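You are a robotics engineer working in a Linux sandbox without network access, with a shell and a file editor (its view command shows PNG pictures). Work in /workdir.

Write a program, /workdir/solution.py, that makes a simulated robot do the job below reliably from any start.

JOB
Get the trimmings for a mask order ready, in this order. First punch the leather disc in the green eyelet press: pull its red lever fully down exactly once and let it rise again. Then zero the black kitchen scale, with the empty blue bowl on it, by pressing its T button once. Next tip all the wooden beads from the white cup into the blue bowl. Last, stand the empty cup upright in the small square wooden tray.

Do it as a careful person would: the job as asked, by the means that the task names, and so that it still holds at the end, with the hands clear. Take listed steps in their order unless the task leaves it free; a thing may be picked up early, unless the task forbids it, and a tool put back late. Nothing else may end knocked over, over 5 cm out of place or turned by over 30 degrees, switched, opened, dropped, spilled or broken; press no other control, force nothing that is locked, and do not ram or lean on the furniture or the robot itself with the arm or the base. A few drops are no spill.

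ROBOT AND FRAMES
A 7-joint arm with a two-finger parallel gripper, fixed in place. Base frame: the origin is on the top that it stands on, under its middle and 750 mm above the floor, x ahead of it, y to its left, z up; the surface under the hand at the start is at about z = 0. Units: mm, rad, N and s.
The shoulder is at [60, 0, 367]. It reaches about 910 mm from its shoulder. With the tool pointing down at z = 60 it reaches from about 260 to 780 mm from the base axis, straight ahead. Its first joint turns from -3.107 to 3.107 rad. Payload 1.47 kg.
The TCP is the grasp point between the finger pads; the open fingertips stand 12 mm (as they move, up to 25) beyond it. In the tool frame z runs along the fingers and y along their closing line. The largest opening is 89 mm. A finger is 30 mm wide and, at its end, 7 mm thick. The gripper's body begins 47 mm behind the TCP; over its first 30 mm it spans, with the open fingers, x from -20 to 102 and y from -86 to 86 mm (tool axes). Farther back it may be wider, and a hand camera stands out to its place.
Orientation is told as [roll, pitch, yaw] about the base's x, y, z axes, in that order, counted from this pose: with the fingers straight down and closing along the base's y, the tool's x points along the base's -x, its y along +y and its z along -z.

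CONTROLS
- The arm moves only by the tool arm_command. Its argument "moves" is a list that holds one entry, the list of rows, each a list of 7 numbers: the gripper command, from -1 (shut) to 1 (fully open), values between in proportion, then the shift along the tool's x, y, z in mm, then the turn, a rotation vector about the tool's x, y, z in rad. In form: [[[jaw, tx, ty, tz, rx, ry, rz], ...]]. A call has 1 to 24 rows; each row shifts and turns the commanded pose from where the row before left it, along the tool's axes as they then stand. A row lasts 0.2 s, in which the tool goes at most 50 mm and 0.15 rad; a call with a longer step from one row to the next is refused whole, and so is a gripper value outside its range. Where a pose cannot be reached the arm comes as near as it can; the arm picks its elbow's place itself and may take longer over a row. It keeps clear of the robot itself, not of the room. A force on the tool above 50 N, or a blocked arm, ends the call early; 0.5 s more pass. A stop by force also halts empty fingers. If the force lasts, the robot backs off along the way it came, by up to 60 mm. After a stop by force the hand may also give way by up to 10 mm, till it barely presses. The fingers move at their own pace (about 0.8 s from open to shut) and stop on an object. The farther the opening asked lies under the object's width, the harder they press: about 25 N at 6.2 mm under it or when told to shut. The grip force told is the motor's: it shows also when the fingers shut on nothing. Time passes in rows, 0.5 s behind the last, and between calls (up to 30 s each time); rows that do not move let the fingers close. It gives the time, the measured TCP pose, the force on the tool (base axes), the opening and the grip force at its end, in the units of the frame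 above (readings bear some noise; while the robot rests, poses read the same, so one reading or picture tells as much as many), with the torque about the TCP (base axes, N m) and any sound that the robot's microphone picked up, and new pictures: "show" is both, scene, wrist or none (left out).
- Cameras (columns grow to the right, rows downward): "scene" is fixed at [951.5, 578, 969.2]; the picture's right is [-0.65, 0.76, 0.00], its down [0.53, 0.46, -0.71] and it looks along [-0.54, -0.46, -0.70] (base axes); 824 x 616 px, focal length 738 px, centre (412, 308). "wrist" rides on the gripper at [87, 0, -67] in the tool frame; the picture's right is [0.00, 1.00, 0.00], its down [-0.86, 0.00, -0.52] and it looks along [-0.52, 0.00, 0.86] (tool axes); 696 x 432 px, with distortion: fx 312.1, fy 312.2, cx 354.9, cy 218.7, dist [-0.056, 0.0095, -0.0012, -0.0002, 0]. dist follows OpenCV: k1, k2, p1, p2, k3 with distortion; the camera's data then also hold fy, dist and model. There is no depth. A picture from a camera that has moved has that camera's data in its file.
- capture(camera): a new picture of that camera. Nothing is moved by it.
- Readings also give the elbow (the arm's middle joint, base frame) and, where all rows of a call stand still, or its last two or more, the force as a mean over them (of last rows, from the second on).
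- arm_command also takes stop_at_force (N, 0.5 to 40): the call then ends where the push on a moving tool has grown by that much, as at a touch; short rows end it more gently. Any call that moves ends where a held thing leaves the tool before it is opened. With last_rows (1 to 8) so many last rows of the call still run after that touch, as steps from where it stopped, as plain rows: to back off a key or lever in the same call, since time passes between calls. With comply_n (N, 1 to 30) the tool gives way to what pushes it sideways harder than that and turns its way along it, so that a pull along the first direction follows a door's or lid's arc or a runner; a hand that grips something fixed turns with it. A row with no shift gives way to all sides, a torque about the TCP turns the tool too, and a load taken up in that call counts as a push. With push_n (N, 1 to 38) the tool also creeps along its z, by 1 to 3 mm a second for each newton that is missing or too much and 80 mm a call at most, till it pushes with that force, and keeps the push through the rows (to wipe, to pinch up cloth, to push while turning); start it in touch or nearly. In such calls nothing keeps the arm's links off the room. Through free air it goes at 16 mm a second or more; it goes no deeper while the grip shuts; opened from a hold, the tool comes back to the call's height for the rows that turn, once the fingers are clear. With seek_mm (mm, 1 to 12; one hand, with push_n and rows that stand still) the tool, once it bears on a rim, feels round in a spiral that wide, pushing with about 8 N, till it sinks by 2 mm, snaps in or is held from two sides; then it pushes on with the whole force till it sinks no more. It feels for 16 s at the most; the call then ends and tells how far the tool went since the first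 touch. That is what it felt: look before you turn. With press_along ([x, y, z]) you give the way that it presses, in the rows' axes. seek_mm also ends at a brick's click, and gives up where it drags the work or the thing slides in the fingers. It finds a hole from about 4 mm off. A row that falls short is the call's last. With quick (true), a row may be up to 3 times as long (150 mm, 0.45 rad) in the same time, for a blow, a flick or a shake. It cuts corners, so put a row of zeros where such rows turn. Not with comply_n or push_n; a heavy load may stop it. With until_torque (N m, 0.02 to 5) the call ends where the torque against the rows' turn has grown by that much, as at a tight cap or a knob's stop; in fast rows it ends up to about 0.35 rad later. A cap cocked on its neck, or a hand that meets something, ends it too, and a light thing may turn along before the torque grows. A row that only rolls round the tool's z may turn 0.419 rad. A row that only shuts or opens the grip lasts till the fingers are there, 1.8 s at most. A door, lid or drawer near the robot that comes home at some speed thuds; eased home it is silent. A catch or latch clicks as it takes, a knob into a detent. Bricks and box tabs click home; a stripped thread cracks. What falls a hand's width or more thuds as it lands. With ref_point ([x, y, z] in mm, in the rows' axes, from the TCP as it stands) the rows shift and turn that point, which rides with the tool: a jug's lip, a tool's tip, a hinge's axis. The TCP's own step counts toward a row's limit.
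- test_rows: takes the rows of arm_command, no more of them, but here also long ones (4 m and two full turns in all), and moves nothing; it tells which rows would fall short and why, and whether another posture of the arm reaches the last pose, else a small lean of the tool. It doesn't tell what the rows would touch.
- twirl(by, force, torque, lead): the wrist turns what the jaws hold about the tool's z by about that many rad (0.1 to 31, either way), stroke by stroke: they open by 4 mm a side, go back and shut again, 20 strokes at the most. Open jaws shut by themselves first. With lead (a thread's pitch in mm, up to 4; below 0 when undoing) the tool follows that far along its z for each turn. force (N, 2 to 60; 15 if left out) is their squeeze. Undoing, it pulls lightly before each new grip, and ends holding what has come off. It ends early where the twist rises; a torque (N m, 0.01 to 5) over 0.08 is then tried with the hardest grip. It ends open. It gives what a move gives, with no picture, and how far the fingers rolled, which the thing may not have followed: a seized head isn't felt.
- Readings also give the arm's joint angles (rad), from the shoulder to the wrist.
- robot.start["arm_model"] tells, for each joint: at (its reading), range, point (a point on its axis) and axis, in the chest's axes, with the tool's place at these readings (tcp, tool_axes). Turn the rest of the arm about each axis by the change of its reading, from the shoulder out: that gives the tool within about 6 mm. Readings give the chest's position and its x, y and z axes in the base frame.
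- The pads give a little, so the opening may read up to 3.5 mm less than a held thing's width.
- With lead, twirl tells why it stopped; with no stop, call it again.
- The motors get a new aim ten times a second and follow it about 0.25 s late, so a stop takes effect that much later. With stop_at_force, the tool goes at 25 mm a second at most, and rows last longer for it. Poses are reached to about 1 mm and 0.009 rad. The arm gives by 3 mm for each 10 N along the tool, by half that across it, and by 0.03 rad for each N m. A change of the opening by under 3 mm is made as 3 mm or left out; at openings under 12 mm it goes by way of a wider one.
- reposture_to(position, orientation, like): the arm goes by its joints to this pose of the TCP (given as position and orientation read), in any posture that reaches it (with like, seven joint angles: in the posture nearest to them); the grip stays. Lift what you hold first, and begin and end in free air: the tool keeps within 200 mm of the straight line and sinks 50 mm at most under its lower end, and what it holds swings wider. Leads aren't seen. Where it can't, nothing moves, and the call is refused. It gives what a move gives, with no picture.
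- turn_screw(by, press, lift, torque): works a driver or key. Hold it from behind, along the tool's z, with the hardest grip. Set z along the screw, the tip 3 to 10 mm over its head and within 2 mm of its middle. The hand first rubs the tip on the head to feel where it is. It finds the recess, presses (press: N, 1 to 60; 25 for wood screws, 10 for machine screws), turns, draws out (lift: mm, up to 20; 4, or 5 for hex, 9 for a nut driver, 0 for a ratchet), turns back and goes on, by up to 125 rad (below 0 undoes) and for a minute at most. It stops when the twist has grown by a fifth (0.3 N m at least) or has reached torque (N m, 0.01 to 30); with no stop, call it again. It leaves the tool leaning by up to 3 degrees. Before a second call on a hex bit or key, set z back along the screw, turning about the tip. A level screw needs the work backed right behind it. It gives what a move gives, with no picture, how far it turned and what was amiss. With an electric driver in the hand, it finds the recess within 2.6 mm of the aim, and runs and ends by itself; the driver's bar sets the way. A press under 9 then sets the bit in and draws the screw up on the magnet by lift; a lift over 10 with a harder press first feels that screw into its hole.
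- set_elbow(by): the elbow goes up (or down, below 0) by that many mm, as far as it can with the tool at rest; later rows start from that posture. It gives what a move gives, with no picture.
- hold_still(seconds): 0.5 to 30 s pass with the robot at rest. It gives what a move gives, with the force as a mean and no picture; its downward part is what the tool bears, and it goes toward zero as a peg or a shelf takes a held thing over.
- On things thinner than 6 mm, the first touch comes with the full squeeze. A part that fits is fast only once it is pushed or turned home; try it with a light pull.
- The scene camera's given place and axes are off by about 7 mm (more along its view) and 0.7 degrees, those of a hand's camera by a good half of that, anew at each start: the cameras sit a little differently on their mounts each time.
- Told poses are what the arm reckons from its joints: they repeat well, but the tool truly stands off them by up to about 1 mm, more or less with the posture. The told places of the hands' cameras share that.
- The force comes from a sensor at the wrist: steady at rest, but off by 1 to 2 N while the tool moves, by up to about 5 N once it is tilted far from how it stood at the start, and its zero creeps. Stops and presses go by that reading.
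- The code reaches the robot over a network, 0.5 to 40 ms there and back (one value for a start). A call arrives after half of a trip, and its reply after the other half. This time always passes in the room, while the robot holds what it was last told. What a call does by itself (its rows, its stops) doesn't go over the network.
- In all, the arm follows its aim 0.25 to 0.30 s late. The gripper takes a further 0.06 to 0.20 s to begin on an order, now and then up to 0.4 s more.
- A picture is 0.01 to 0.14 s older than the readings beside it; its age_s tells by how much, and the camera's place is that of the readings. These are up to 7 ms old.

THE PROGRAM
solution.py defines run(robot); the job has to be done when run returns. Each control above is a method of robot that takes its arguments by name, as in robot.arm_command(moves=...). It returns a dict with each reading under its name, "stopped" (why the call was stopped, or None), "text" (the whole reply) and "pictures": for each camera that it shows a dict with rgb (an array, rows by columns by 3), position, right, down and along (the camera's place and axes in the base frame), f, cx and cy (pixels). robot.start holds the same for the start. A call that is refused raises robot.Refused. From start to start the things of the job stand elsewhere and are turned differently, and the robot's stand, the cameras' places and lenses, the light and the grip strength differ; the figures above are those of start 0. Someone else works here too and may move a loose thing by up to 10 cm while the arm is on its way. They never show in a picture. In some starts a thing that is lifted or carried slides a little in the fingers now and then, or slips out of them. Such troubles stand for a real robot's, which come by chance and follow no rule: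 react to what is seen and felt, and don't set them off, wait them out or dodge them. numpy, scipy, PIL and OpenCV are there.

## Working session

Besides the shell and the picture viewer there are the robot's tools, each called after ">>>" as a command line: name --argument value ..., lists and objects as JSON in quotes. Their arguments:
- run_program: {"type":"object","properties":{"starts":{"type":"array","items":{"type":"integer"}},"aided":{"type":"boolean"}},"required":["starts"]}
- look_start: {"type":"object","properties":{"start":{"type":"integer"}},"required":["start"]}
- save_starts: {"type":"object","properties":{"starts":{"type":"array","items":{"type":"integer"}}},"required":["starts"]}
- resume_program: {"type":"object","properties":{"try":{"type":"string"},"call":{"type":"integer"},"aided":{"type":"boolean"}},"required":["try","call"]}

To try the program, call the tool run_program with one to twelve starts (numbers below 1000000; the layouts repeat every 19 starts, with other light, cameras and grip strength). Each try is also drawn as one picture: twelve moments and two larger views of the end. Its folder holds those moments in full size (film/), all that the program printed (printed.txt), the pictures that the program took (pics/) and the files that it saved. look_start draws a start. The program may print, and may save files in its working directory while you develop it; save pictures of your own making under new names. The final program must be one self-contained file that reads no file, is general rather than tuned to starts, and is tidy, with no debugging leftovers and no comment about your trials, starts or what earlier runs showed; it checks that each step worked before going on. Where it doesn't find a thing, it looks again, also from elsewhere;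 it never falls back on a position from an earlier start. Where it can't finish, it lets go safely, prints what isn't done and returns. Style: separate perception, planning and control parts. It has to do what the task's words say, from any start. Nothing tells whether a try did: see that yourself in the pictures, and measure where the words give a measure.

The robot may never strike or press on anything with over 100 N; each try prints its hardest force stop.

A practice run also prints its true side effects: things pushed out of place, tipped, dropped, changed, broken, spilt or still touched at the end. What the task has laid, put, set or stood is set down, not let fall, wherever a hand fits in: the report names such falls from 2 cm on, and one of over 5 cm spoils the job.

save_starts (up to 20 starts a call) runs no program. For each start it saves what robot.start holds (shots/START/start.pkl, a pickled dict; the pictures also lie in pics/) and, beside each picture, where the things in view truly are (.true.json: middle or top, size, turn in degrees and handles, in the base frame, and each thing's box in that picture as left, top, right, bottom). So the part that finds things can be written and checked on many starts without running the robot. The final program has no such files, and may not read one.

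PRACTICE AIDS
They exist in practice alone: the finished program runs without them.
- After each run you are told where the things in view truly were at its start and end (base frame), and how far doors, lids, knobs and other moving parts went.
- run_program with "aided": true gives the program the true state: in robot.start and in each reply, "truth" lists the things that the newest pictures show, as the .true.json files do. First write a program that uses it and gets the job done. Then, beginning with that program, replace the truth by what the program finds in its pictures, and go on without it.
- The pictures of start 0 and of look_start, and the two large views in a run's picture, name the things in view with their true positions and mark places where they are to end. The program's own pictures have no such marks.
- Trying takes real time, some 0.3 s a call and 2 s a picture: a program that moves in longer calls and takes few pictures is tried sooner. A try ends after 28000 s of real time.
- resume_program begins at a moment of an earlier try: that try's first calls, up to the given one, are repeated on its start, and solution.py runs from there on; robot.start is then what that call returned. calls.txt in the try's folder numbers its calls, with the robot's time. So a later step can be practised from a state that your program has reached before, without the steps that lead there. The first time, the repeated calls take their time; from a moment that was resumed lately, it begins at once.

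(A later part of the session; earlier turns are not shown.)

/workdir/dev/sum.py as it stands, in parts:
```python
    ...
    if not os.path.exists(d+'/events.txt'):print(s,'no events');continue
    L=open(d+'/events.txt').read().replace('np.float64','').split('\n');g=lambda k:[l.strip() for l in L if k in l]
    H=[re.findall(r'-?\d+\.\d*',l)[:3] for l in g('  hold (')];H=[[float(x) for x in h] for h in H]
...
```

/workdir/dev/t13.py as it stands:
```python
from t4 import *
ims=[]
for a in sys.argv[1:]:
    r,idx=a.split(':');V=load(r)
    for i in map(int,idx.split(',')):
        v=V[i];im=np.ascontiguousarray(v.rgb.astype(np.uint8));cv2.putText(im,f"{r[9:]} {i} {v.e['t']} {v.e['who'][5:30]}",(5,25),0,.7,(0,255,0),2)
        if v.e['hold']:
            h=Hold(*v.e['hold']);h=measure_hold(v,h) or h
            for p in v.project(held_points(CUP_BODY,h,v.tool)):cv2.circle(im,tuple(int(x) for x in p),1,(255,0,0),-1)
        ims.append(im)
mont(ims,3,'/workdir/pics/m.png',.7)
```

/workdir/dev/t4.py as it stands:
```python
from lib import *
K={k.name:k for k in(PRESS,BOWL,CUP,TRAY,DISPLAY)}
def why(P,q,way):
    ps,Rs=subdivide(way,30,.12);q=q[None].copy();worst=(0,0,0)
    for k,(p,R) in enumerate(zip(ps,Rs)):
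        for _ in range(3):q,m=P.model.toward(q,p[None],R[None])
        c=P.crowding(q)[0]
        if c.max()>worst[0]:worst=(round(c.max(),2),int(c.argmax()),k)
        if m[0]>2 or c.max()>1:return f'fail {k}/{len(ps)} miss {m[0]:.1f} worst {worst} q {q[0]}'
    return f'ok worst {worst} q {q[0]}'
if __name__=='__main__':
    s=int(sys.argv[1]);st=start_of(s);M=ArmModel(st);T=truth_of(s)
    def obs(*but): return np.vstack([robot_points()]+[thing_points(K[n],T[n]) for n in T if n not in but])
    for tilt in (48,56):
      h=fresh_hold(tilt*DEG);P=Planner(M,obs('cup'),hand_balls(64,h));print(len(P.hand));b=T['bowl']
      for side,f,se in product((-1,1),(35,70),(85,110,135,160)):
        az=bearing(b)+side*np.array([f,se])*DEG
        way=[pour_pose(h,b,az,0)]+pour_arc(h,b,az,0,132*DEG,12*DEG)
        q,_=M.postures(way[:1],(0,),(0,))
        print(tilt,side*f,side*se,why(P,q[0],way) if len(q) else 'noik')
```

```bash
cd /workdir; sed -E 's/<with_cup.*(tip_beads|stand_cup)//; s/ q \[[^]]*\]//; s/np.float64//g' runs/029_start403/events.txt | sed -n '/grip plan/,/SETBACK/p' | grep -v "plan " | cut -c1-150 | head -36; cd dev; python3 t13.py 029_start403:8,9,10; grep -h "  hold (" ../runs/025_start401/events.txt | cut -c15-36 | tr '\n' ' '
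```

```text
  repost dt 2.3 p [473.4 100.2 535.9] dq 0.01
  repost dt 2.3 p [ 532.1 -205.3  499.8] dq 0.01
  move go<enter<take_cup<stand t 387.1 p [ 663.3 -265.6  103.5] F [-0.2, 0.2, 0.5] w 80.8   
  view 6 look<look<close_on_cup<take_cup<stand
  note cup [ 661.54 -265.18    0.03]
  move go<close_on_cup<take_cup<stand t 389.1 p [ 662.8 -266.5   77.3] F [-0.1, 0.2, 0.7] w 80.8   
  view 7 look<look<close_on_cup<take_cup<stand
  note cup [ 661.18 -264.92    0.03]
  move go<close_on_cup<take_cup<stand t 390.1 p [ 662.7 -266.5   77.1] F [-0.1, 0.2, 0.6] w 80.8   
  move touch<close_on_cup<take_cup<stand t 392.5 p [ 662.3 -267.3   32.4] F [-0.1, 0.4, 0.7] w 80.8 {'stop_at_force': 8}  
  view 8 look<close_on_cup<take_cup<stand
  hold (array([ 1.97,  2.33, 28.31]), (73.0))
  view 9 look<look<carry_to<stand
  hold (array([ 3.09,  0.28, 26.74]), (73.0))
  beads False
  move go<rise<take_posture<enter<carry_to<stand t 398.0 p [ 530.8 -209.   500.5] F [-0.1, 0.0, 1.0] w 59.7   
  repost dt 1.7 p [ 576.3 -186.1  499.6] dq 0.1
  repost dt 1.5 p [ 540.7 -324.5  500.5] dq 0.03
  move go<enter<carry_to<stand t 402.9 p [ 589.8 -356.4  294.5] F [-0.1, -0.4, 0.9] w 0.0  STOP stopped in row 6: the held thing left the tool; the co
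SETBACK stopped in row 6: the held thing left the tool; the commanded pose is now the measured one
    t=_tm.process_time();p=_pg(*a);_say('  grip plan',None if p is None else (round(p.cost,2),np.array(p.choice)/DEG,p.posture,p.end),round(_tm.proces
                           ~~~^^^^
  File "solution.py", line 1112, in plan_grip
    raise Setback("no clear way to the cup")
<run_path>.Setback: no clear way to the cup

[ 2.37, -0.99, 19.02]) [ 2.36, -0.98, 18.7 ]) [-1.09,  1.02, 20.2 ]) [-1.25,  0.68, 21.92]) [-1.08,  0.66, 19.81]) [-0.88,  0.64, 19.82]) [-2.74, -0.27, 21.05]) [-1.57,  0.29, 20.2 ]) [-2.18,  0.45, 21.02]) [-2.32,  0.67, 20.88]) [-2.5 ,  0.12, 20.96]) [ 1.84, -1.72, 19.72]) [ 3.63, -0.28, 17.98]) [ 3.51,  0.1 , 17.82]) [ 3.04,  0.11, 17.75]) [ 3.57, -0.24, 17.98]) 
```

View /workdir/pics/m.png

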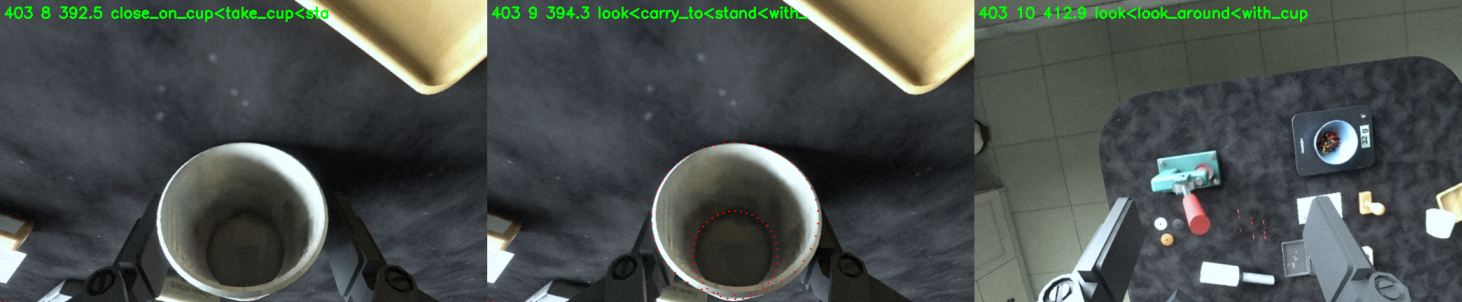

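```bash
cd /workdir && wc -l parts/*.py && cat dev/build.sh && ls runs 2>/dev/null | tail -5; ls
```

```text
  148 parts/0_head.py
  338 parts/1_see.py
  148 parts/2_see.py
  478 parts/3_plan.py
  572 parts/4_control.py
 1684 total
#!/bin/bash
cd /workdir; if [ "$1" = final ]; then cat parts/*.py > solution.py; else cat parts/*.py dev/wrap.py > solution.py; fi; python3 -c "import solution" && echo built
026_start401
026_start403
027_start403
028_start403
029_start403
dev
parts
parts_v1
parts_v26
pics
runs
shots
solution.py
start0
summ.py
```

```bash
cd /workdir && cat parts/0_head.py parts/3_plan.py
```

```text
"""Get the trimmings for a mask order ready.

Pull the eyelet press's lever, zero the scale, tip the beads into the bowl and stand
the cup in the tray. Lengths are in mm, angles in rad; a pose is (position, axes).
"""
import copy
import math
from collections import namedtuple
from dataclasses import dataclass
from itertools import product

import cv2
import numpy as np
from scipy.optimize import least_squares
from scipy.spatial import cKDTree
from scipy.spatial.transform import Rotation

# ======================================================================================
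# Geometry, and the sizes of things
# ======================================================================================

DEG = math.pi / 180
UP = np.array([0.0, 0.0, 1.0])
TOOL_AT_ZERO = np.diag([-1.0, 1.0, -1.0])
SHOULDER = np.array([60.0, 0.0, 367.0])
FULL_OPENING = 89.0
SHUT_FINGERTIP = np.array([-15.5, 0.0, 25.0])   # its lowest edge when the tool leans
CAMERA, CAMERA_RADIUS = np.array([90.0, 0.0, -84.0]), 24.0      # a ball round its housing

# The press: origin under the lever's pivot, x the way the lever is pulled.
PIVOT_HEIGHT = 165.0
LEVER_UP, LEVER_DOWN = 15 * DEG, 80 * DEG       # from the vertical
HANDLE_SPAN, HANDLE_RADIUS = (121.0, 216.0), 11.7
LEVER_BAR = (-12, 12), (-12, 12), (0, 223)      # boxes are spans of x, y and z
PRESS_PLATE = (-97, 68), (-48, 48), (0, 14)
PRESS_FRAME = [((-80, -40), (-18, 18), (14, 145)), ((-80, 48), (-18, 18), (105, 145)),
               ((12, 48), (-18, 18), (14, 105)), ((-26, 26), (-18, 18), (140, 191))]

# The scale: origin in the middle of its display, x away from the bowl.
SCALE_HEIGHT = 18.0
SCALE_BODY = (-198, 22), (-85, 85), (0, SCALE_HEIGHT)
SCALE_PAN = (-190, -20), (-75, 75)              # where the bowl's middle may be
PAN_MIDDLE = np.array([-104.0, 0.0, 0.0])
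BUTTON = np.array([0.0, 55.5, 21.0])

BOWL_RADIUS, BOWL_RIM, BOWL_FLARE = 55.0, 64.0, 15 * DEG
CUP_RADIUS, CUP_FOOT_RADIUS, CUP_HEIGHT = 33.0, 26.0, 60.0
LYING_TIP, LYING_HEIGHT = 83.3 * DEG, 29.3      # of the cup on its side: its axis, and its middle
TRAY_SIDE, TRAY_FLOOR, TRAY_RIM = 105.0, 4.0, 12.0
TRAY_MIDDLE = (-20, 20), (-20, 20)              # where the cup's foot is clear of the rim

# How the cup sits in the hand: its rim's middle in the tool frame, and the tool's tilt
# at which it is upright.
Hold = namedtuple("Hold", "rim tilt")


class Setback(Exception):
    """A step did not go as it should."""


def turned(vector):
    return Rotation.from_rotvec(vector).as_matrix()


def turn_between(axes, other):
    """Rotation vector from one set of axes to another, told in the first."""
    return Rotation.from_matrix(axes.T @ other).as_rotvec()


def heading(azimuth):
    return np.array([math.cos(azimuth), math.sin(azimuth), 0.0])


def bearing(point):
    """Azimuth of a point as seen from the shoulder."""
    return math.atan2(point[1] - SHOULDER[1], point[0] - SHOULDER[0])


def wrapped(angle):
    return (angle + math.pi) % (2 * math.pi) - math.pi


def apart(a, b):
    """Level distance of two points."""
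    return math.hypot(a[0] - b[0], a[1] - b[1])


def at_height(point, z):
    return np.array([point[0], point[1], z], float)


def lean(azimuth, tilt):
    """Tool axes with the fingers `tilt` off straight down toward `azimuth`, camera on top."""
    return turned(UP * azimuth) @ turned([0, -tilt, 0]) @ np.diag([1.0, -1.0, -1.0])


def shifted(pose, by):
    return pose[0] + by, pose[1]


def placed(points, place):
    """Points of a thing in the base frame; place is (x, y, yaw)."""
    c, s = math.cos(place[2]), math.sin(place[2])
    return np.asarray(points) @ np.array([[c, s, 0], [-s, c, 0], [0, 0, 1]]) + at_height(place, 0)


def subdivide(poses, shift, turn):
    """Positions and axes along straight moves through the poses, in steps no longer than given."""
    points, axes = [np.array([poses[0][0]])], [np.array([poses[0][1]])]
    for (p0, r0), (p1, r1) in zip(poses, poses[1:]):
        vector = turn_between(r0, r1)
        count = max(1, math.ceil(max(np.linalg.norm(p1 - p0) / shift, np.linalg.norm(vector) / turn)))
        share = np.arange(1, count + 1)[:, None] / count
        points.append(p0 + share * (p1 - p0))
        axes.append(r0 @ turned(share * vector))
    return np.concatenate(points), np.concatenate(axes)


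def ring(radius, z, count=40):
    angles = np.arange(count) * 2 * math.pi / count
    return np.column_stack([radius * np.cos(angles), radius * np.sin(angles), np.full(count, z)])


def slab(length, width, z, corner, middle=0.0):
    """Outline of a rectangle with rounded corners, counter-clockwise."""
    arcs = []
    for k, (sx, sy) in enumerate([(1, 1), (-1, 1), (-1, -1), (1, -1)]):
        centre = np.array([middle + sx * (length / 2 - corner), sy * (width / 2 - corner), z])
        arcs += [centre + corner * heading((k + part) * math.pi / 2) for part in (0, 1 / 3, 2 / 3, 1)]
    return np.array(arcs)


def block(xs, ys, zs, step=None):
    """Corners of a box or, with a step, points that fill it."""
    spans = [np.linspace(a, b, math.ceil((b - a) / step) + 1 if step else 2) for a, b in (xs, ys, zs)]
    return np.stack(np.meshgrid(*spans), -1).reshape(-1, 3)


def on_lever(points, angle=LEVER_UP):
    """Points told along the lever (z from the pivot outward) in the press's frame."""
    return np.asarray(points) @ turned([0, angle, 0]).T + UP * PIVOT_HEIGHT


def on_its_side(points):
    """Points of the cup when it lies with its mouth toward x."""
    return (points - UP * CUP_HEIGHT / 2) @ turned([0, LYING_TIP, 0]).T + UP * LYING_HEIGHT




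# ======================================================================================
# Planning
# ======================================================================================

GATE_HEIGHT, GATE_RADIUS = 500.0, 580.0     # where the arm may change its posture freely
UNSEEN_HEIGHT = 340.0                       # what stands behind the surveyed area is taken to be this tall
GRIP_HEIGHT, GRIP_SHORT = 32.0, 2.0         # of the TCP: over the cup's foot; short of its axis
GRIP_OPENING = 81.0
STANDING_TILTS, LYING_TILTS = np.array([56, 48]) * DEG, np.array([73, 64, 54]) * DEG
HOVER, CARRY_HEIGHT = 70.0, 180.0           # of the TCP over a grip; of the rim over the table
FORK_RADIUS, FORK_SLANT = 187.0, 20 * DEG   # where and how the fingers straddle the lever
FORK_WIDE, FORK_NARROW = 58.0, 34.0         # their openings on the way there and in the pull
BUTTON_ROOM, BOWL_SHIFT = 84.0, 45.0        # from the bowl's middle: what the fingers need; the most it is moved
PINCH, PINCH_OPENING = np.array([-4.0, 0.0, 17.0]), 28.0    # where the pads hold the bowl's wall
FULL_TIP, UTMOST_TIP = 124 * DEG, 132 * DEG
GOOD, UNFIT = 1.0, 100.0                    # costs: not worth bettering; not to be taken

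# A way of taking the cup: the hand's azimuth, the tilt of the hold, and how much higher than usual.
Grip = namedtuple("Grip", "azimuth tilt rise")
# A way of doing a step: what was chosen, and the poses that the tool goes through.
Route = namedtuple("Route", "choice poses")
# A route with its cost, and the postures in which it begins (None: as the arm stands) and ends.
Plan = namedtuple("Plan", "cost choice poses posture end")


# ---- Poses for the steps ----

def survey_pose(azimuth, radius):
    """The camera looks down from high over the table, and back at the base when close in."""
    tilt = np.interp(radius, [330, 560], [15, 25]) * DEG
    return at_height(SHOULDER + heading(azimuth) * radius, GATE_HEIGHT), lean(azimuth, tilt)


def gate_over(pose):
    """A pose high over the given one, drawn in to where the arm is at ease: further, if the wrist leans out."""
    outward = heading(bearing(pose[0]))
    leaning = max(0, -pose[1][:, 2] @ outward)
    out = min(max(apart(pose[0], SHOULDER), 380), GATE_RADIUS - 400 * leaning)
    return at_height(SHOULDER + outward * out, GATE_HEIGHT), pose[1]


def rise_routes(pose):
    """Ways from a pose up to its gate: straight, up first, or back along the fingers first."""
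    firsts = [UP * 100, UP * 40, UP * 60 - pose[1][:, 2] * 80]
    return [Route(None, [shifted(pose, by), gate_over(shifted(pose, by))]) for by in firsts]


def fork_pose(press, angle, back=0.0):
    """The fingers astride the lever's handle, coming from its end."""
    axis, along = heading(press[2] + math.pi / 2), placed(on_lever(UP, angle), press) - placed(on_lever(0 * UP), press)
    z = axis * math.sin(FORK_SLANT) - along * math.cos(FORK_SLANT)
    x = axis * math.cos(FORK_SLANT) + along * math.sin(FORK_SLANT)
    return placed(on_lever(UP * FORK_RADIUS, angle), press) - z * back, np.column_stack([x, np.cross(z, x), z])


def fork_arc(press, first, last, step=5 * DEG):
    count = math.ceil(abs(last - first) / step)
    return [fork_pose(press, angle) for angle in np.linspace(first, last, count + 1)[1:]]


def fork_angle(press, position):
    """The lever's angle at which the fork has this position."""
    offset = position - at_height(press, PIVOT_HEIGHT)
    return math.atan2(offset @ heading(press[2]), offset[2])


def lever_routes(press):
    poses = [fork_pose(press, LEVER_UP, 100), fork_pose(press, LEVER_UP)]
    return [Route(None, poses + fork_arc(press, LEVER_UP, LEVER_DOWN + 3 * DEG))]


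def fingertip_pose(point, azimuth):
    axes = lean(azimuth, 28 * DEG)
    return point - axes @ SHUT_FINGERTIP, axes


def display_look(display, azimuth, height):
    """A pose from which the display and the button are seen past the shut fingers."""
    return fingertip_pose(placed(BUTTON * [1, 0.3, 1], display) - heading(azimuth) * 105 + UP * height, azimuth)


def hover_pose(point, azimuth):
    """The last pose before the fingers go down on a point; from here the bowl shows, if it is near."""
    return fingertip_pose(point - heading(azimuth) * 50 + UP * 80, azimuth)


def azimuths_toward(point):
    return bearing(point) + np.array([0, -25, 25, -50, 50]) * DEG


def button_routes(display):
    button = placed(BUTTON, display)
    return [Route(azimuth, [display_look(display, azimuth, 190), display_look(display, azimuth, 90),
                            hover_pose(button, azimuth), fingertip_pose(button + UP * 60, azimuth),
                            fingertip_pose(button + UP * 12, azimuth)])
            for azimuth in azimuths_toward(button)]


def pinch_pose(bowl, azimuth, side):
    """The fingers astride the bowl's wall, on its left (side 1) or its right (side -1)."""
    axes = turned(-side * BOWL_FLARE * heading(azimuth)) @ lean(azimuth, 28 * DEG)
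    wall = at_height(bowl, BOWL_RIM - 7) + heading(azimuth + side * math.pi / 2) * (BOWL_RADIUS - 3)
    return wall - axes @ PINCH, axes


def shift_poses(bowl, display, azimuth, side):
    """For taking the bowl by its wall toward the pan's middle.

    The poses: where the bowl shows; over its wall; astride that; at its new place; clear of it.
    """
    way = at_height(placed(PAN_MIDDLE, display) - bowl, 0)
    way *= BOWL_SHIFT / max(np.linalg.norm(way), BOWL_SHIFT)
    pinch = pinch_pose(bowl, azimuth, side)
    back = -pinch[1][:, 2] * 40
    return [shifted(pinch, by) for by in (UP * 70 - heading(azimuth) * 70, back, 0, way, way + back)]


def shift_routes(bowl, display):
    return [Route(choice, shift_poses(bowl, display, *choice)) for choice in product(azimuths_toward(bowl), (1, -1))]


def peek_routes(display, azimuth):
    """Ways to poses from which the display is seen under a bowl that overhangs it."""
    return [Route(None, [shifted(display_look(display, azimuth, 110), heading(display[2] + turn) * out)])
            for turn, out in product((0, -0.5, 0.5), (150, 190))]


def fresh_hold(tilt):
    return Hold(lean(0, tilt).T @ [GRIP_SHORT, 0, CUP_HEIGHT - GRIP_HEIGHT], tilt)


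def slide(hold):
    """How much lower the cup sits in the fingers than in a fresh hold."""
    return (lean(0, hold.tilt) @ (fresh_hold(hold.tilt).rim - hold.rim))[2]


def cup_place(hold, pose):
    """Where the held cup's rim is, and the azimuth of the hand."""
    return pose[0] + pose[1] @ hold.rim, math.atan2(pose[1][0, 1], -pose[1][1, 1])


def cup_tip(hold, pose):
    """How far the held cup is tipped."""
    return hold.tilt - math.atan2(pose[1][2, 0], -pose[1][2, 2])


def cup_pose(hold, rim, azimuth, tip=0.0):
    """The tool pose that puts the rim's middle there, with the cup tipped toward the azimuth."""
    axes = lean(azimuth, hold.tilt - tip)
    return rim - axes @ hold.rim, axes


def pour_pose(hold, bowl, azimuths, tip):
    """The lip over the bowl and as low as the cup's wall and the hand's camera allow.

    Before any bead can leave, the hand swings from the first azimuth to the second and
    keeps high enough for the cup to slide in the fingers without meeting the bowl.
    """
    degrees = tip / DEG
    azimuth = np.interp(degrees, [0, 45], azimuths)
    height = np.interp(degrees, [0, 30, 45, 62, 75, 90, 105, 120, 140], [106, 92, 78, 32, 18, 12, 12, 13, 25])
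    height += max(slide(hold), 0) * max(-math.cos(tip), 0)
    short = np.interp(degrees, [0, 60, 90, 120, 140], [10, 14, 18, 14, 8])
    lip = at_height(bowl, BOWL_RIM + height) - heading(azimuth) * short
    rim = lip - CUP_RADIUS * (heading(azimuth) * math.cos(tip) - UP * math.sin(tip))
    pose = cup_pose(hold, rim, azimuth, tip)
    camera_room = (pose[0] + pose[1] @ CAMERA)[2] - CAMERA_RADIUS - SCALE_HEIGHT
    return shifted(pose, UP * max(0, 16 - camera_room))


def pour_arc(hold, bowl, azimuths, first, last, step=6 * DEG):
    count = max(1, math.ceil(abs(last - first) / step))
    return [pour_pose(hold, bowl, azimuths, tip) for tip in np.linspace(first, last, count + 1)[1:]]


def grip_pose(kind, place, grip):
    """The pose for a grip of the standing or lying cup, and the hold that comes of it."""
    if kind is CUP:
        rim, azimuth, tip = at_height(place, CUP_HEIGHT), grip.azimuth, 0
    else:
        rim, azimuth, tip = placed(on_its_side(UP * CUP_HEIGHT), place), place[2], LYING_TIP
    pose = shifted(cup_pose(fresh_hold(grip.tilt), rim, azimuth, tip), UP * grip.rise)
    return pose, Hold((rim - pose[0]) @ pose[1], grip.tilt)


def grip_routes(kind, place, rise):
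    tilts, azimuths = (STANDING_TILTS, np.arange(-180, 180, 15) * DEG) if kind is CUP else (LYING_TILTS, place[2:])
    grips = [Grip(azimuth, tilt, rise) for tilt, azimuth in product(tilts, azimuths)]
    return [Route(grip, [shifted(pose, UP * HOVER), pose])
            for grip in grips for pose, _ in [grip_pose(kind, place, grip)]]


def carry_ways(hold, pose, goal_pose):
    """Ways for the upright cup from one pose to over another: straight, or by a side."""
    (start, azimuth), (goal, goal_azimuth) = cup_place(hold, pose), cup_place(hold, goal_pose)
    height = max(CARRY_HEIGHT, start[2])
    side = np.cross(UP, goal - start) / max(apart(goal, start), 1)
    swing = wrapped(goal_azimuth - azimuth)
    return [[cup_pose(hold, at_height(start, height), azimuth),
             cup_pose(hold, at_height((start + goal) / 2 + side * detour, height), azimuth + swing * share),
< truncated lines 351-352 >
...         for detour, share in ((0, 0.5), (110, 0.25), (-110, 0.25))]


def pour_routes(hold, pose, bowl):
    """The choice is the pour's two azimuths; the first three poses carry the cup to the bowl."""
    routes = []
    for side, first, second in product((-1, 1), (25, 55, 85), (90, 120, 150)):
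        azimuths = bearing(bowl) + side * np.array([first, second]) * DEG
        upright = pour_pose(hold, bowl, azimuths, 0)
        pour = [upright] + pour_arc(hold, bowl, azimuths, 0, UTMOST_TIP, 12 * DEG)
        routes += [Route(azimuths, way + pour) for way in carry_ways(hold, pose, upright)]
    return routes


def tray_spot(tray):
    """Where the cup's rim goes: over the tray's middle, or a little nearer if that is far out."""
    nearer = np.interp(apart(tray, SHOULDER), [780, 840], [0, 9])
    return at_height(tray, TRAY_FLOOR + CUP_HEIGHT) - heading(bearing(tray)) * nearer


def landing(hold, spot):
    """Where the rim is once the cup stands or, if it sits too high in the fingers, the hand is down."""
    (position, axes), balls = cup_pose(hold, UP * CUP_HEIGHT, 0), hand_balls(2 * CUP_FOOT_RADIUS)
    lowest = position[2] + np.min(balls[:, :3] @ axes[2] - balls[:, 3])
    return spot + UP * max(0, 2.5 - lowest)


def stand_routes(hold, spot, pose=None, short=170):
    """Ways to stand the cup on a spot; the choice is the hand's azimuth there.

    The last three poses: short of the spot, so that it shows beyond the cup; over it; on it.
    """
    routes, nod = [], max(0, hold.tilt - STANDING_TILTS.max())
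    for azimuth in bearing(spot) + np.arange(-180, 180, 15) * DEG:
        poses = [cup_pose(hold, at_height(spot - heading(azimuth) * short, CARRY_HEIGHT), azimuth, nod)]
        poses += [cup_pose(hold, rim, azimuth) for rim in (spot + UP * HOVER, landing(hold, spot))]
        ways = [[]] if pose is None else carry_ways(hold, pose, poses[0])
        routes += [Route(azimuth, way + poses) for way in ways]
    return routes


# ---- What is in the way, and what must keep clear of it ----

def upright_cylinder(place, radius, top, step=6.0):
    points = block((-radius, radius), (-radius, radius), (0, top), step)
    rim = [ring(radius, z, math.ceil(2 * math.pi * radius / step)) for z in np.arange(top, 0, -step)]
    return np.vstack(rim + [points[np.hypot(points[:, 0], points[:, 1]) < radius]]) + at_height(place, 0)


def robot_points():
    return np.vstack([block((-110, 165), (-120, 220), (0, 125), 15), upright_cylinder((-55, 177), 25, 900, 15)])


def press_points(press, with_lever=True):
    solids = [block(*solid, 6) for solid in [PRESS_PLATE] + PRESS_FRAME]
    if with_lever:
        solids.append(on_lever(block(*LEVER_BAR, 6)))
    return placed(np.vstack(solids), press)


def thing_points(kind, place):
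    if kind is PRESS:
        return press_points(place)
    if kind is DISPLAY:
        return placed(block(*SCALE_BODY, 8), place)
    if kind is TRAY:
        return placed(block((-52, 52), (-52, 52), (0, TRAY_RIM), 8), place)
    vertices = kind.parts[0].vertices
    return upright_cylinder(place, np.hypot(*vertices.T[:2]).max(), vertices[:, 2].max())


def hand_balls(opening, hold=None):
    """Rows of (x, y, z, radius, room wanted) that cover the hand, and a held cup, in the tool frame."""
    half = opening / 2
    tip = 25 - 13 * (opening / FULL_OPENING) ** 2
    sided = [(x, half + 3, tip - 7, 8) for x in (-8, 8)]
    sided += [(0, half + 4, tip - 24, 15), (0, half + 10, tip - 44, 18), (0, 0.6 * half + 43, -62, 20),
              (0, 27, -72, 32), (0, 22, -120, 38)]
    balls = [(x, y * side, z, radius, 14) for x, y, z, radius in sided for side in (1, -1)]
    balls += [(-44, 0, -97, 20, 16), (-44, 0, -115, 20, 16), (*CAMERA, CAMERA_RADIUS, 14), (58, 0, -110, 14, 14)]
    balls += [(0, 0, -back, 48, 30) for back in (165, 210, 255)]
    if hold is not None:
        wall = np.vstack([ring(CUP_RADIUS - 3, -3, 10), ring(CUP_FOOT_RADIUS - 3, 14 - CUP_HEIGHT, 6)])
        balls += [(*point, 3, 6) for point in wall @ lean(0, hold.tilt) + hold.rim]
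    return np.array(balls, float)


class ArmModel:
    """The arm's kinematics, for many postures at once."""

    def __init__(self, start):
        model = start["arm_model"]
        chest, origin = np.array(start["chest axes"]).T, np.array(start["chest position"])
        self.at, self.limits = np.array(model["at"]), np.array(model["range"]).T
        self.points, self.axes = np.array(model["point"]) @ chest.T + origin, np.array(model["axis"]) @ chest.T
        self.tool = chest @ model["tcp"] + origin, chest @ np.array(model["tool_axes"]).T

    def chain(self, joints):
        """The tool's position and axes, and each joint's point and axis."""
        turn, shift, points, axes = np.tile(np.eye(3), (len(joints), 1, 1)), 0.0, [], []
        for point, axis, angle in zip(self.points, self.axes, (joints - self.at).T):
            points.append(turn @ point + shift)
            axes.append(turn @ axis)
            turn = turn @ turned(angle[:, None] * axis)
            shift = points[-1] - turn @ point
        return turn @ self.tool[0] + shift, turn @ self.tool[1], np.stack(points, 1), np.stack(axes, 1)

    def toward(self, joints, positions, tools, liked=None):
        """One least-motion step toward the poses, and how far off (mm) the tool was before it."""
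        tcp, tool, points, axes = self.chain(joints)
        twist = Rotation.from_matrix(tools @ tool.transpose(0, 2, 1)).as_rotvec()
        error = np.hstack([(positions - tcp) / 300, twist])[..., None]
        columns = np.concatenate([np.cross(axes, tcp[:, None] - points) / 300, axes], 2)
        jacobian = columns.transpose(0, 2, 1)
        inverse = columns @ np.linalg.inv(jacobian @ columns + 1e-4 * np.eye(6))
        drift = 0.1 * ((joints if liked is None else liked) - joints)[..., None]
        step = (drift + inverse @ (error - jacobian @ drift))[..., 0]
        step *= np.minimum(1, 0.3 / (np.abs(step).max(1, keepdims=True) + 1e-9))
        return np.clip(joints + step, *self.limits), 300 * np.linalg.norm(error[..., 0], axis=1)

    def postures(self, poses, swivels, wrists):
        """For each pose, postures with the elbow swivelled and the wrist rolled in several ways."""
        seeds, which = [], []
        for (k, (position, tool)), swivel, wrist in product(enumerate(poses), swivels, wrists):
            azimuth = bearing(position - 250 * tool[:, 2])
            roll = wrapped(azimuth - math.atan2(tool[0, 1], -tool[1, 1]) - wrist)
            seeds.append([azimuth + swivel * 0.6, 0.2, -swivel, 1.6, wrist, 1.0, np.clip(roll, -2.8, 2.8)])
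            which.append(k)
        positions, tools = (np.array([poses[k][part] for k in which]) for part in (0, 1))
        joints = seeds = np.array(seeds)
        for count in range(40):
            joints, miss = self.toward(joints, positions, tools, seeds if count < 32 else None)
        return joints[miss < 1], np.array(which)[miss < 1]

    def swing(self, first, last, arch, stoop):
        """Postures a short way apart, from one to another, by which hand and wrist rise instead of sinking.

        The upper arm stoops forward on the way, which takes the elbow off what stands behind it.
        """
        share = np.linspace(0, 1, 2 + int(np.abs(last - first).max() / 0.7))[:, None]
        joints, wanted = first + share * (last - first), None
        if stoop:
            joints = np.insert(joints, [1, -1], [first, last], axis=0)
            share = np.insert(share, [1, -1], [[0], [1]], axis=0)
            joints[1:-1, [1, 3]] += np.clip(-joints[1:-1, [1]], 0, stoop) * [1, -1]
        for _ in range(12):
            tcp, tool, points, axes = self.chain(joints)
            spots = np.stack([tcp, tcp - 250 * tool[:, :, 2]], 1)
            if wanted is None:
                wanted = spots[0, :, 2] + share * (spots[-1, :, 2] - spots[0, :, 2]) + arch * np.sin(math.pi * share)
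            lifts = np.cross(axes[:, None], spots[:, :, None] - points[:, None])[..., 2]
            lack = np.maximum(wanted - spots[..., 2], 0)[..., None]
            step = lifts.transpose(0, 2, 1) @ np.linalg.solve(lifts @ lifts.transpose(0, 2, 1) + 900 * np.eye(2), lack)
            joints = np.clip(joints + 0.6 * step[..., 0], *self.limits)
        return joints

    def balls(self, joints, hand):
        """Middles, radii and room wanted of the balls that cover the hand and the arm."""
        tcp, tool, points, axes = self.chain(joints)
        elbow, wrist, forearm = points[:, 3], points[:, 5], axes[:, 4]
        arm = [(wrist - back * forearm, 52) for back in range(0, 281, 56)]
        arm += [(wrist - 65 * axes[:, 5] - back * forearm, 45) for back in (0, 50, 100)]
        arm += [(elbow, 65), (elbow + 60 * axes[:, 3], 55)]
        middles = np.concatenate([tcp[:, None] + hand[:, :3] @ tool.transpose(0, 2, 1),
                                  np.stack([middle for middle, _ in arm], 1)], 1)
        return middles, np.r_[hand[:, 3], [radius for _, radius in arm]], np.r_[hand[:, 4], [55] * len(arm)]


class Planner:
    """Ranks routes by how the arm would fare on them among the given obstacles."""

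    def __init__(self, model, obstacles, hand):
        self.model, self.tree, self.hand = model, cKDTree(obstacles), hand

    def crowding(self, joints):
        """For each posture and ball: 0 with all the room wanted, 1 at a touch."""
        middles, radii, wanted = self.model.balls(joints, self.hand)
        heights = middles[..., 2]
        unseen = np.hypot(np.maximum(middles[..., 0] - WORK_AREA[0][0], 0), np.maximum(heights - UNSEEN_HEIGHT, 0))
        room = np.min([self.tree.query(middles, distance_upper_bound=120)[0], heights, unseen], 0)
        offsets = middles[:, :len(self.hand)] - SHOULDER
        column = np.linalg.norm(np.maximum(offsets, [-np.inf, -np.inf, 0]), axis=-1) - 75
        room[:, :len(self.hand)] = np.minimum(room[:, :len(self.hand)], column)
        return np.maximum(0, 1 - (room - radii) / wanted)

    def follow(self, joints, ways, lenient=False):
        """The cost of each way from the posture beside it, and the posture in which it ends.

        If lenient, what seems to touch at the outset is no hindrance as long as it gets no worse.
        """
        paths = [subdivide(way, 30, 0.12) for way in ways]
        joints, lengths = joints.copy(), np.array([len(path[0]) for path in paths])
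        crowding = self.crowding(joints)
        allowed = np.maximum(1, lenient * (crowding + 0.1))
        cost, strain, haste = np.zeros((3, len(ways)))
        for k in range(lengths.max()):
            live = np.flatnonzero((k < lengths) & (cost < UNFIT))
            if not len(live):
                break
            positions, tools = (np.array([paths[i][part][k] for i in live]) for part in (0, 1))
            after = joints[live]
            for _ in range(3):
                after, miss = self.model.toward(after, positions, tools)
            near, step = self.crowding(after), after - joints[live]
            spare = np.minimum(after - self.model.limits[0], self.model.limits[1] - after).min(1)
            crowding[live] = np.maximum(crowding[live], near)
            strain[live] = np.maximum(strain[live], 1 - spare / 0.35)
            haste[live] = np.maximum(haste[live], np.abs(step).max(1) / 0.2 - 1)
            cost[live] += 0.1 * np.linalg.norm(step, axis=1) + UNFIT * ((miss > 2) | (near > allowed[live]).any(1))
            joints[live] = after
        return cost + 4 * np.sum(np.minimum(crowding, 1) ** 2, 1) + 6 * strain ** 2 + 3 * haste, joints

    def from_here(self, joints, pose, routes):
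        """Plans that go on from where the arm stands, best first."""
        ways = [[pose] + route.poses for route in routes]
        costs, ends = self.follow(np.tile(joints, (len(routes), 1)), ways, lenient=True)
        return self.ranked([Plan(cost, *route, None, end) for cost, route, end in zip(costs, routes, ends)])

    def from_gate(self, routes, swivels=(0, -0.6, 0.6), wrists=(0, -1.6, 1.6)):
        """Plans that begin with a new posture high over the route, best first.

        The postures are chosen at the routes' ends and followed backward.
        """
        ways = [route.poses[::-1] + [gate_over(route.poses[0])] for route in routes]
        ends, which = self.model.postures([way[0] for way in ways], swivels, wrists)
        if not len(which):
            return []
        costs, postures = self.follow(ends, [ways[k] for k in which])
        costs += 0.3 * np.abs(ends[:, 2]) + 0.1 * np.abs(ends[:, 4])
        return self.ranked([Plan(cost, *routes[k], first, last)
                            for cost, k, first, last in zip(costs, which, postures, ends)])

    def easiest(self, pose):
        """The posture for a pose that has the most room, with the elbow up if that makes no difference."""
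        postures = self.model.postures([pose], (0, -0.7, 0.7, -1.4, 1.4), [0])[0]
        return postures[np.argmin(self.crowding(postures).max(1) + 0.1 * np.abs(postures[:, 2]))]

    def stations(self, first, last):
        """The postures by which the arm gets from first to last with the most room."""
        def crowding(swing):
            near = self.crowding(np.vstack([np.linspace(a, b, 7) for a, b in zip(swing, swing[1:])]))
            return np.max(near - np.maximum(near[[0, -1]].max(0) - 0.6, 0))

        swings = [self.model.swing(first, last, arch, stoop) for stoop, arch in product((0, 0.5, 1), (0, 60, 140))]
        swing = min(swings, key=lambda swing: crowding(swing) + 0.01 * len(swing))
        if crowding(swing) > 0.95:
            raise Setback("no clear way to another posture")
        return swing[1:][np.abs(np.diff(swing, axis=0)).max(1) > 0.01]

    @staticmethod
    def ranked(plans):
        return sorted((plan for plan in plans if plan.cost < UNFIT), key=lambda plan: plan.cost)


def plan_grip(model, obstacles, kind, place, onward):
    """The best grip of the cup from which onward(hold, pose) has a route that fits too.

    A higher grip holds less safely, and is for where the usual one has no room.
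    """
    best, least, tried = None, UNFIT, []
    for rise in (0, 9):
        for plan in Planner(model, obstacles, hand_balls(GRIP_OPENING)).from_gate(grip_routes(kind, place, rise)):
            if plan.cost + GOOD > least or len(tried) == 60:
                break
            if any(plan.choice == other.choice and np.abs(plan.end - other.end).max() < 0.4 for other in tried):
                continue
            tried.append(plan)
            pose, hold = grip_pose(kind, place, plan.choice)
            planner = Planner(model, obstacles, hand_balls(2 * CUP_RADIUS, hold))
            sequels = planner.from_here(plan.end, pose, onward(hold, pose))
            if sequels and plan.cost + sequels[0].cost < least:
                best, least = plan, plan.cost + sequels[0].cost
        if best is not None:
            return best
    raise Setback("no clear way to the cup")
```

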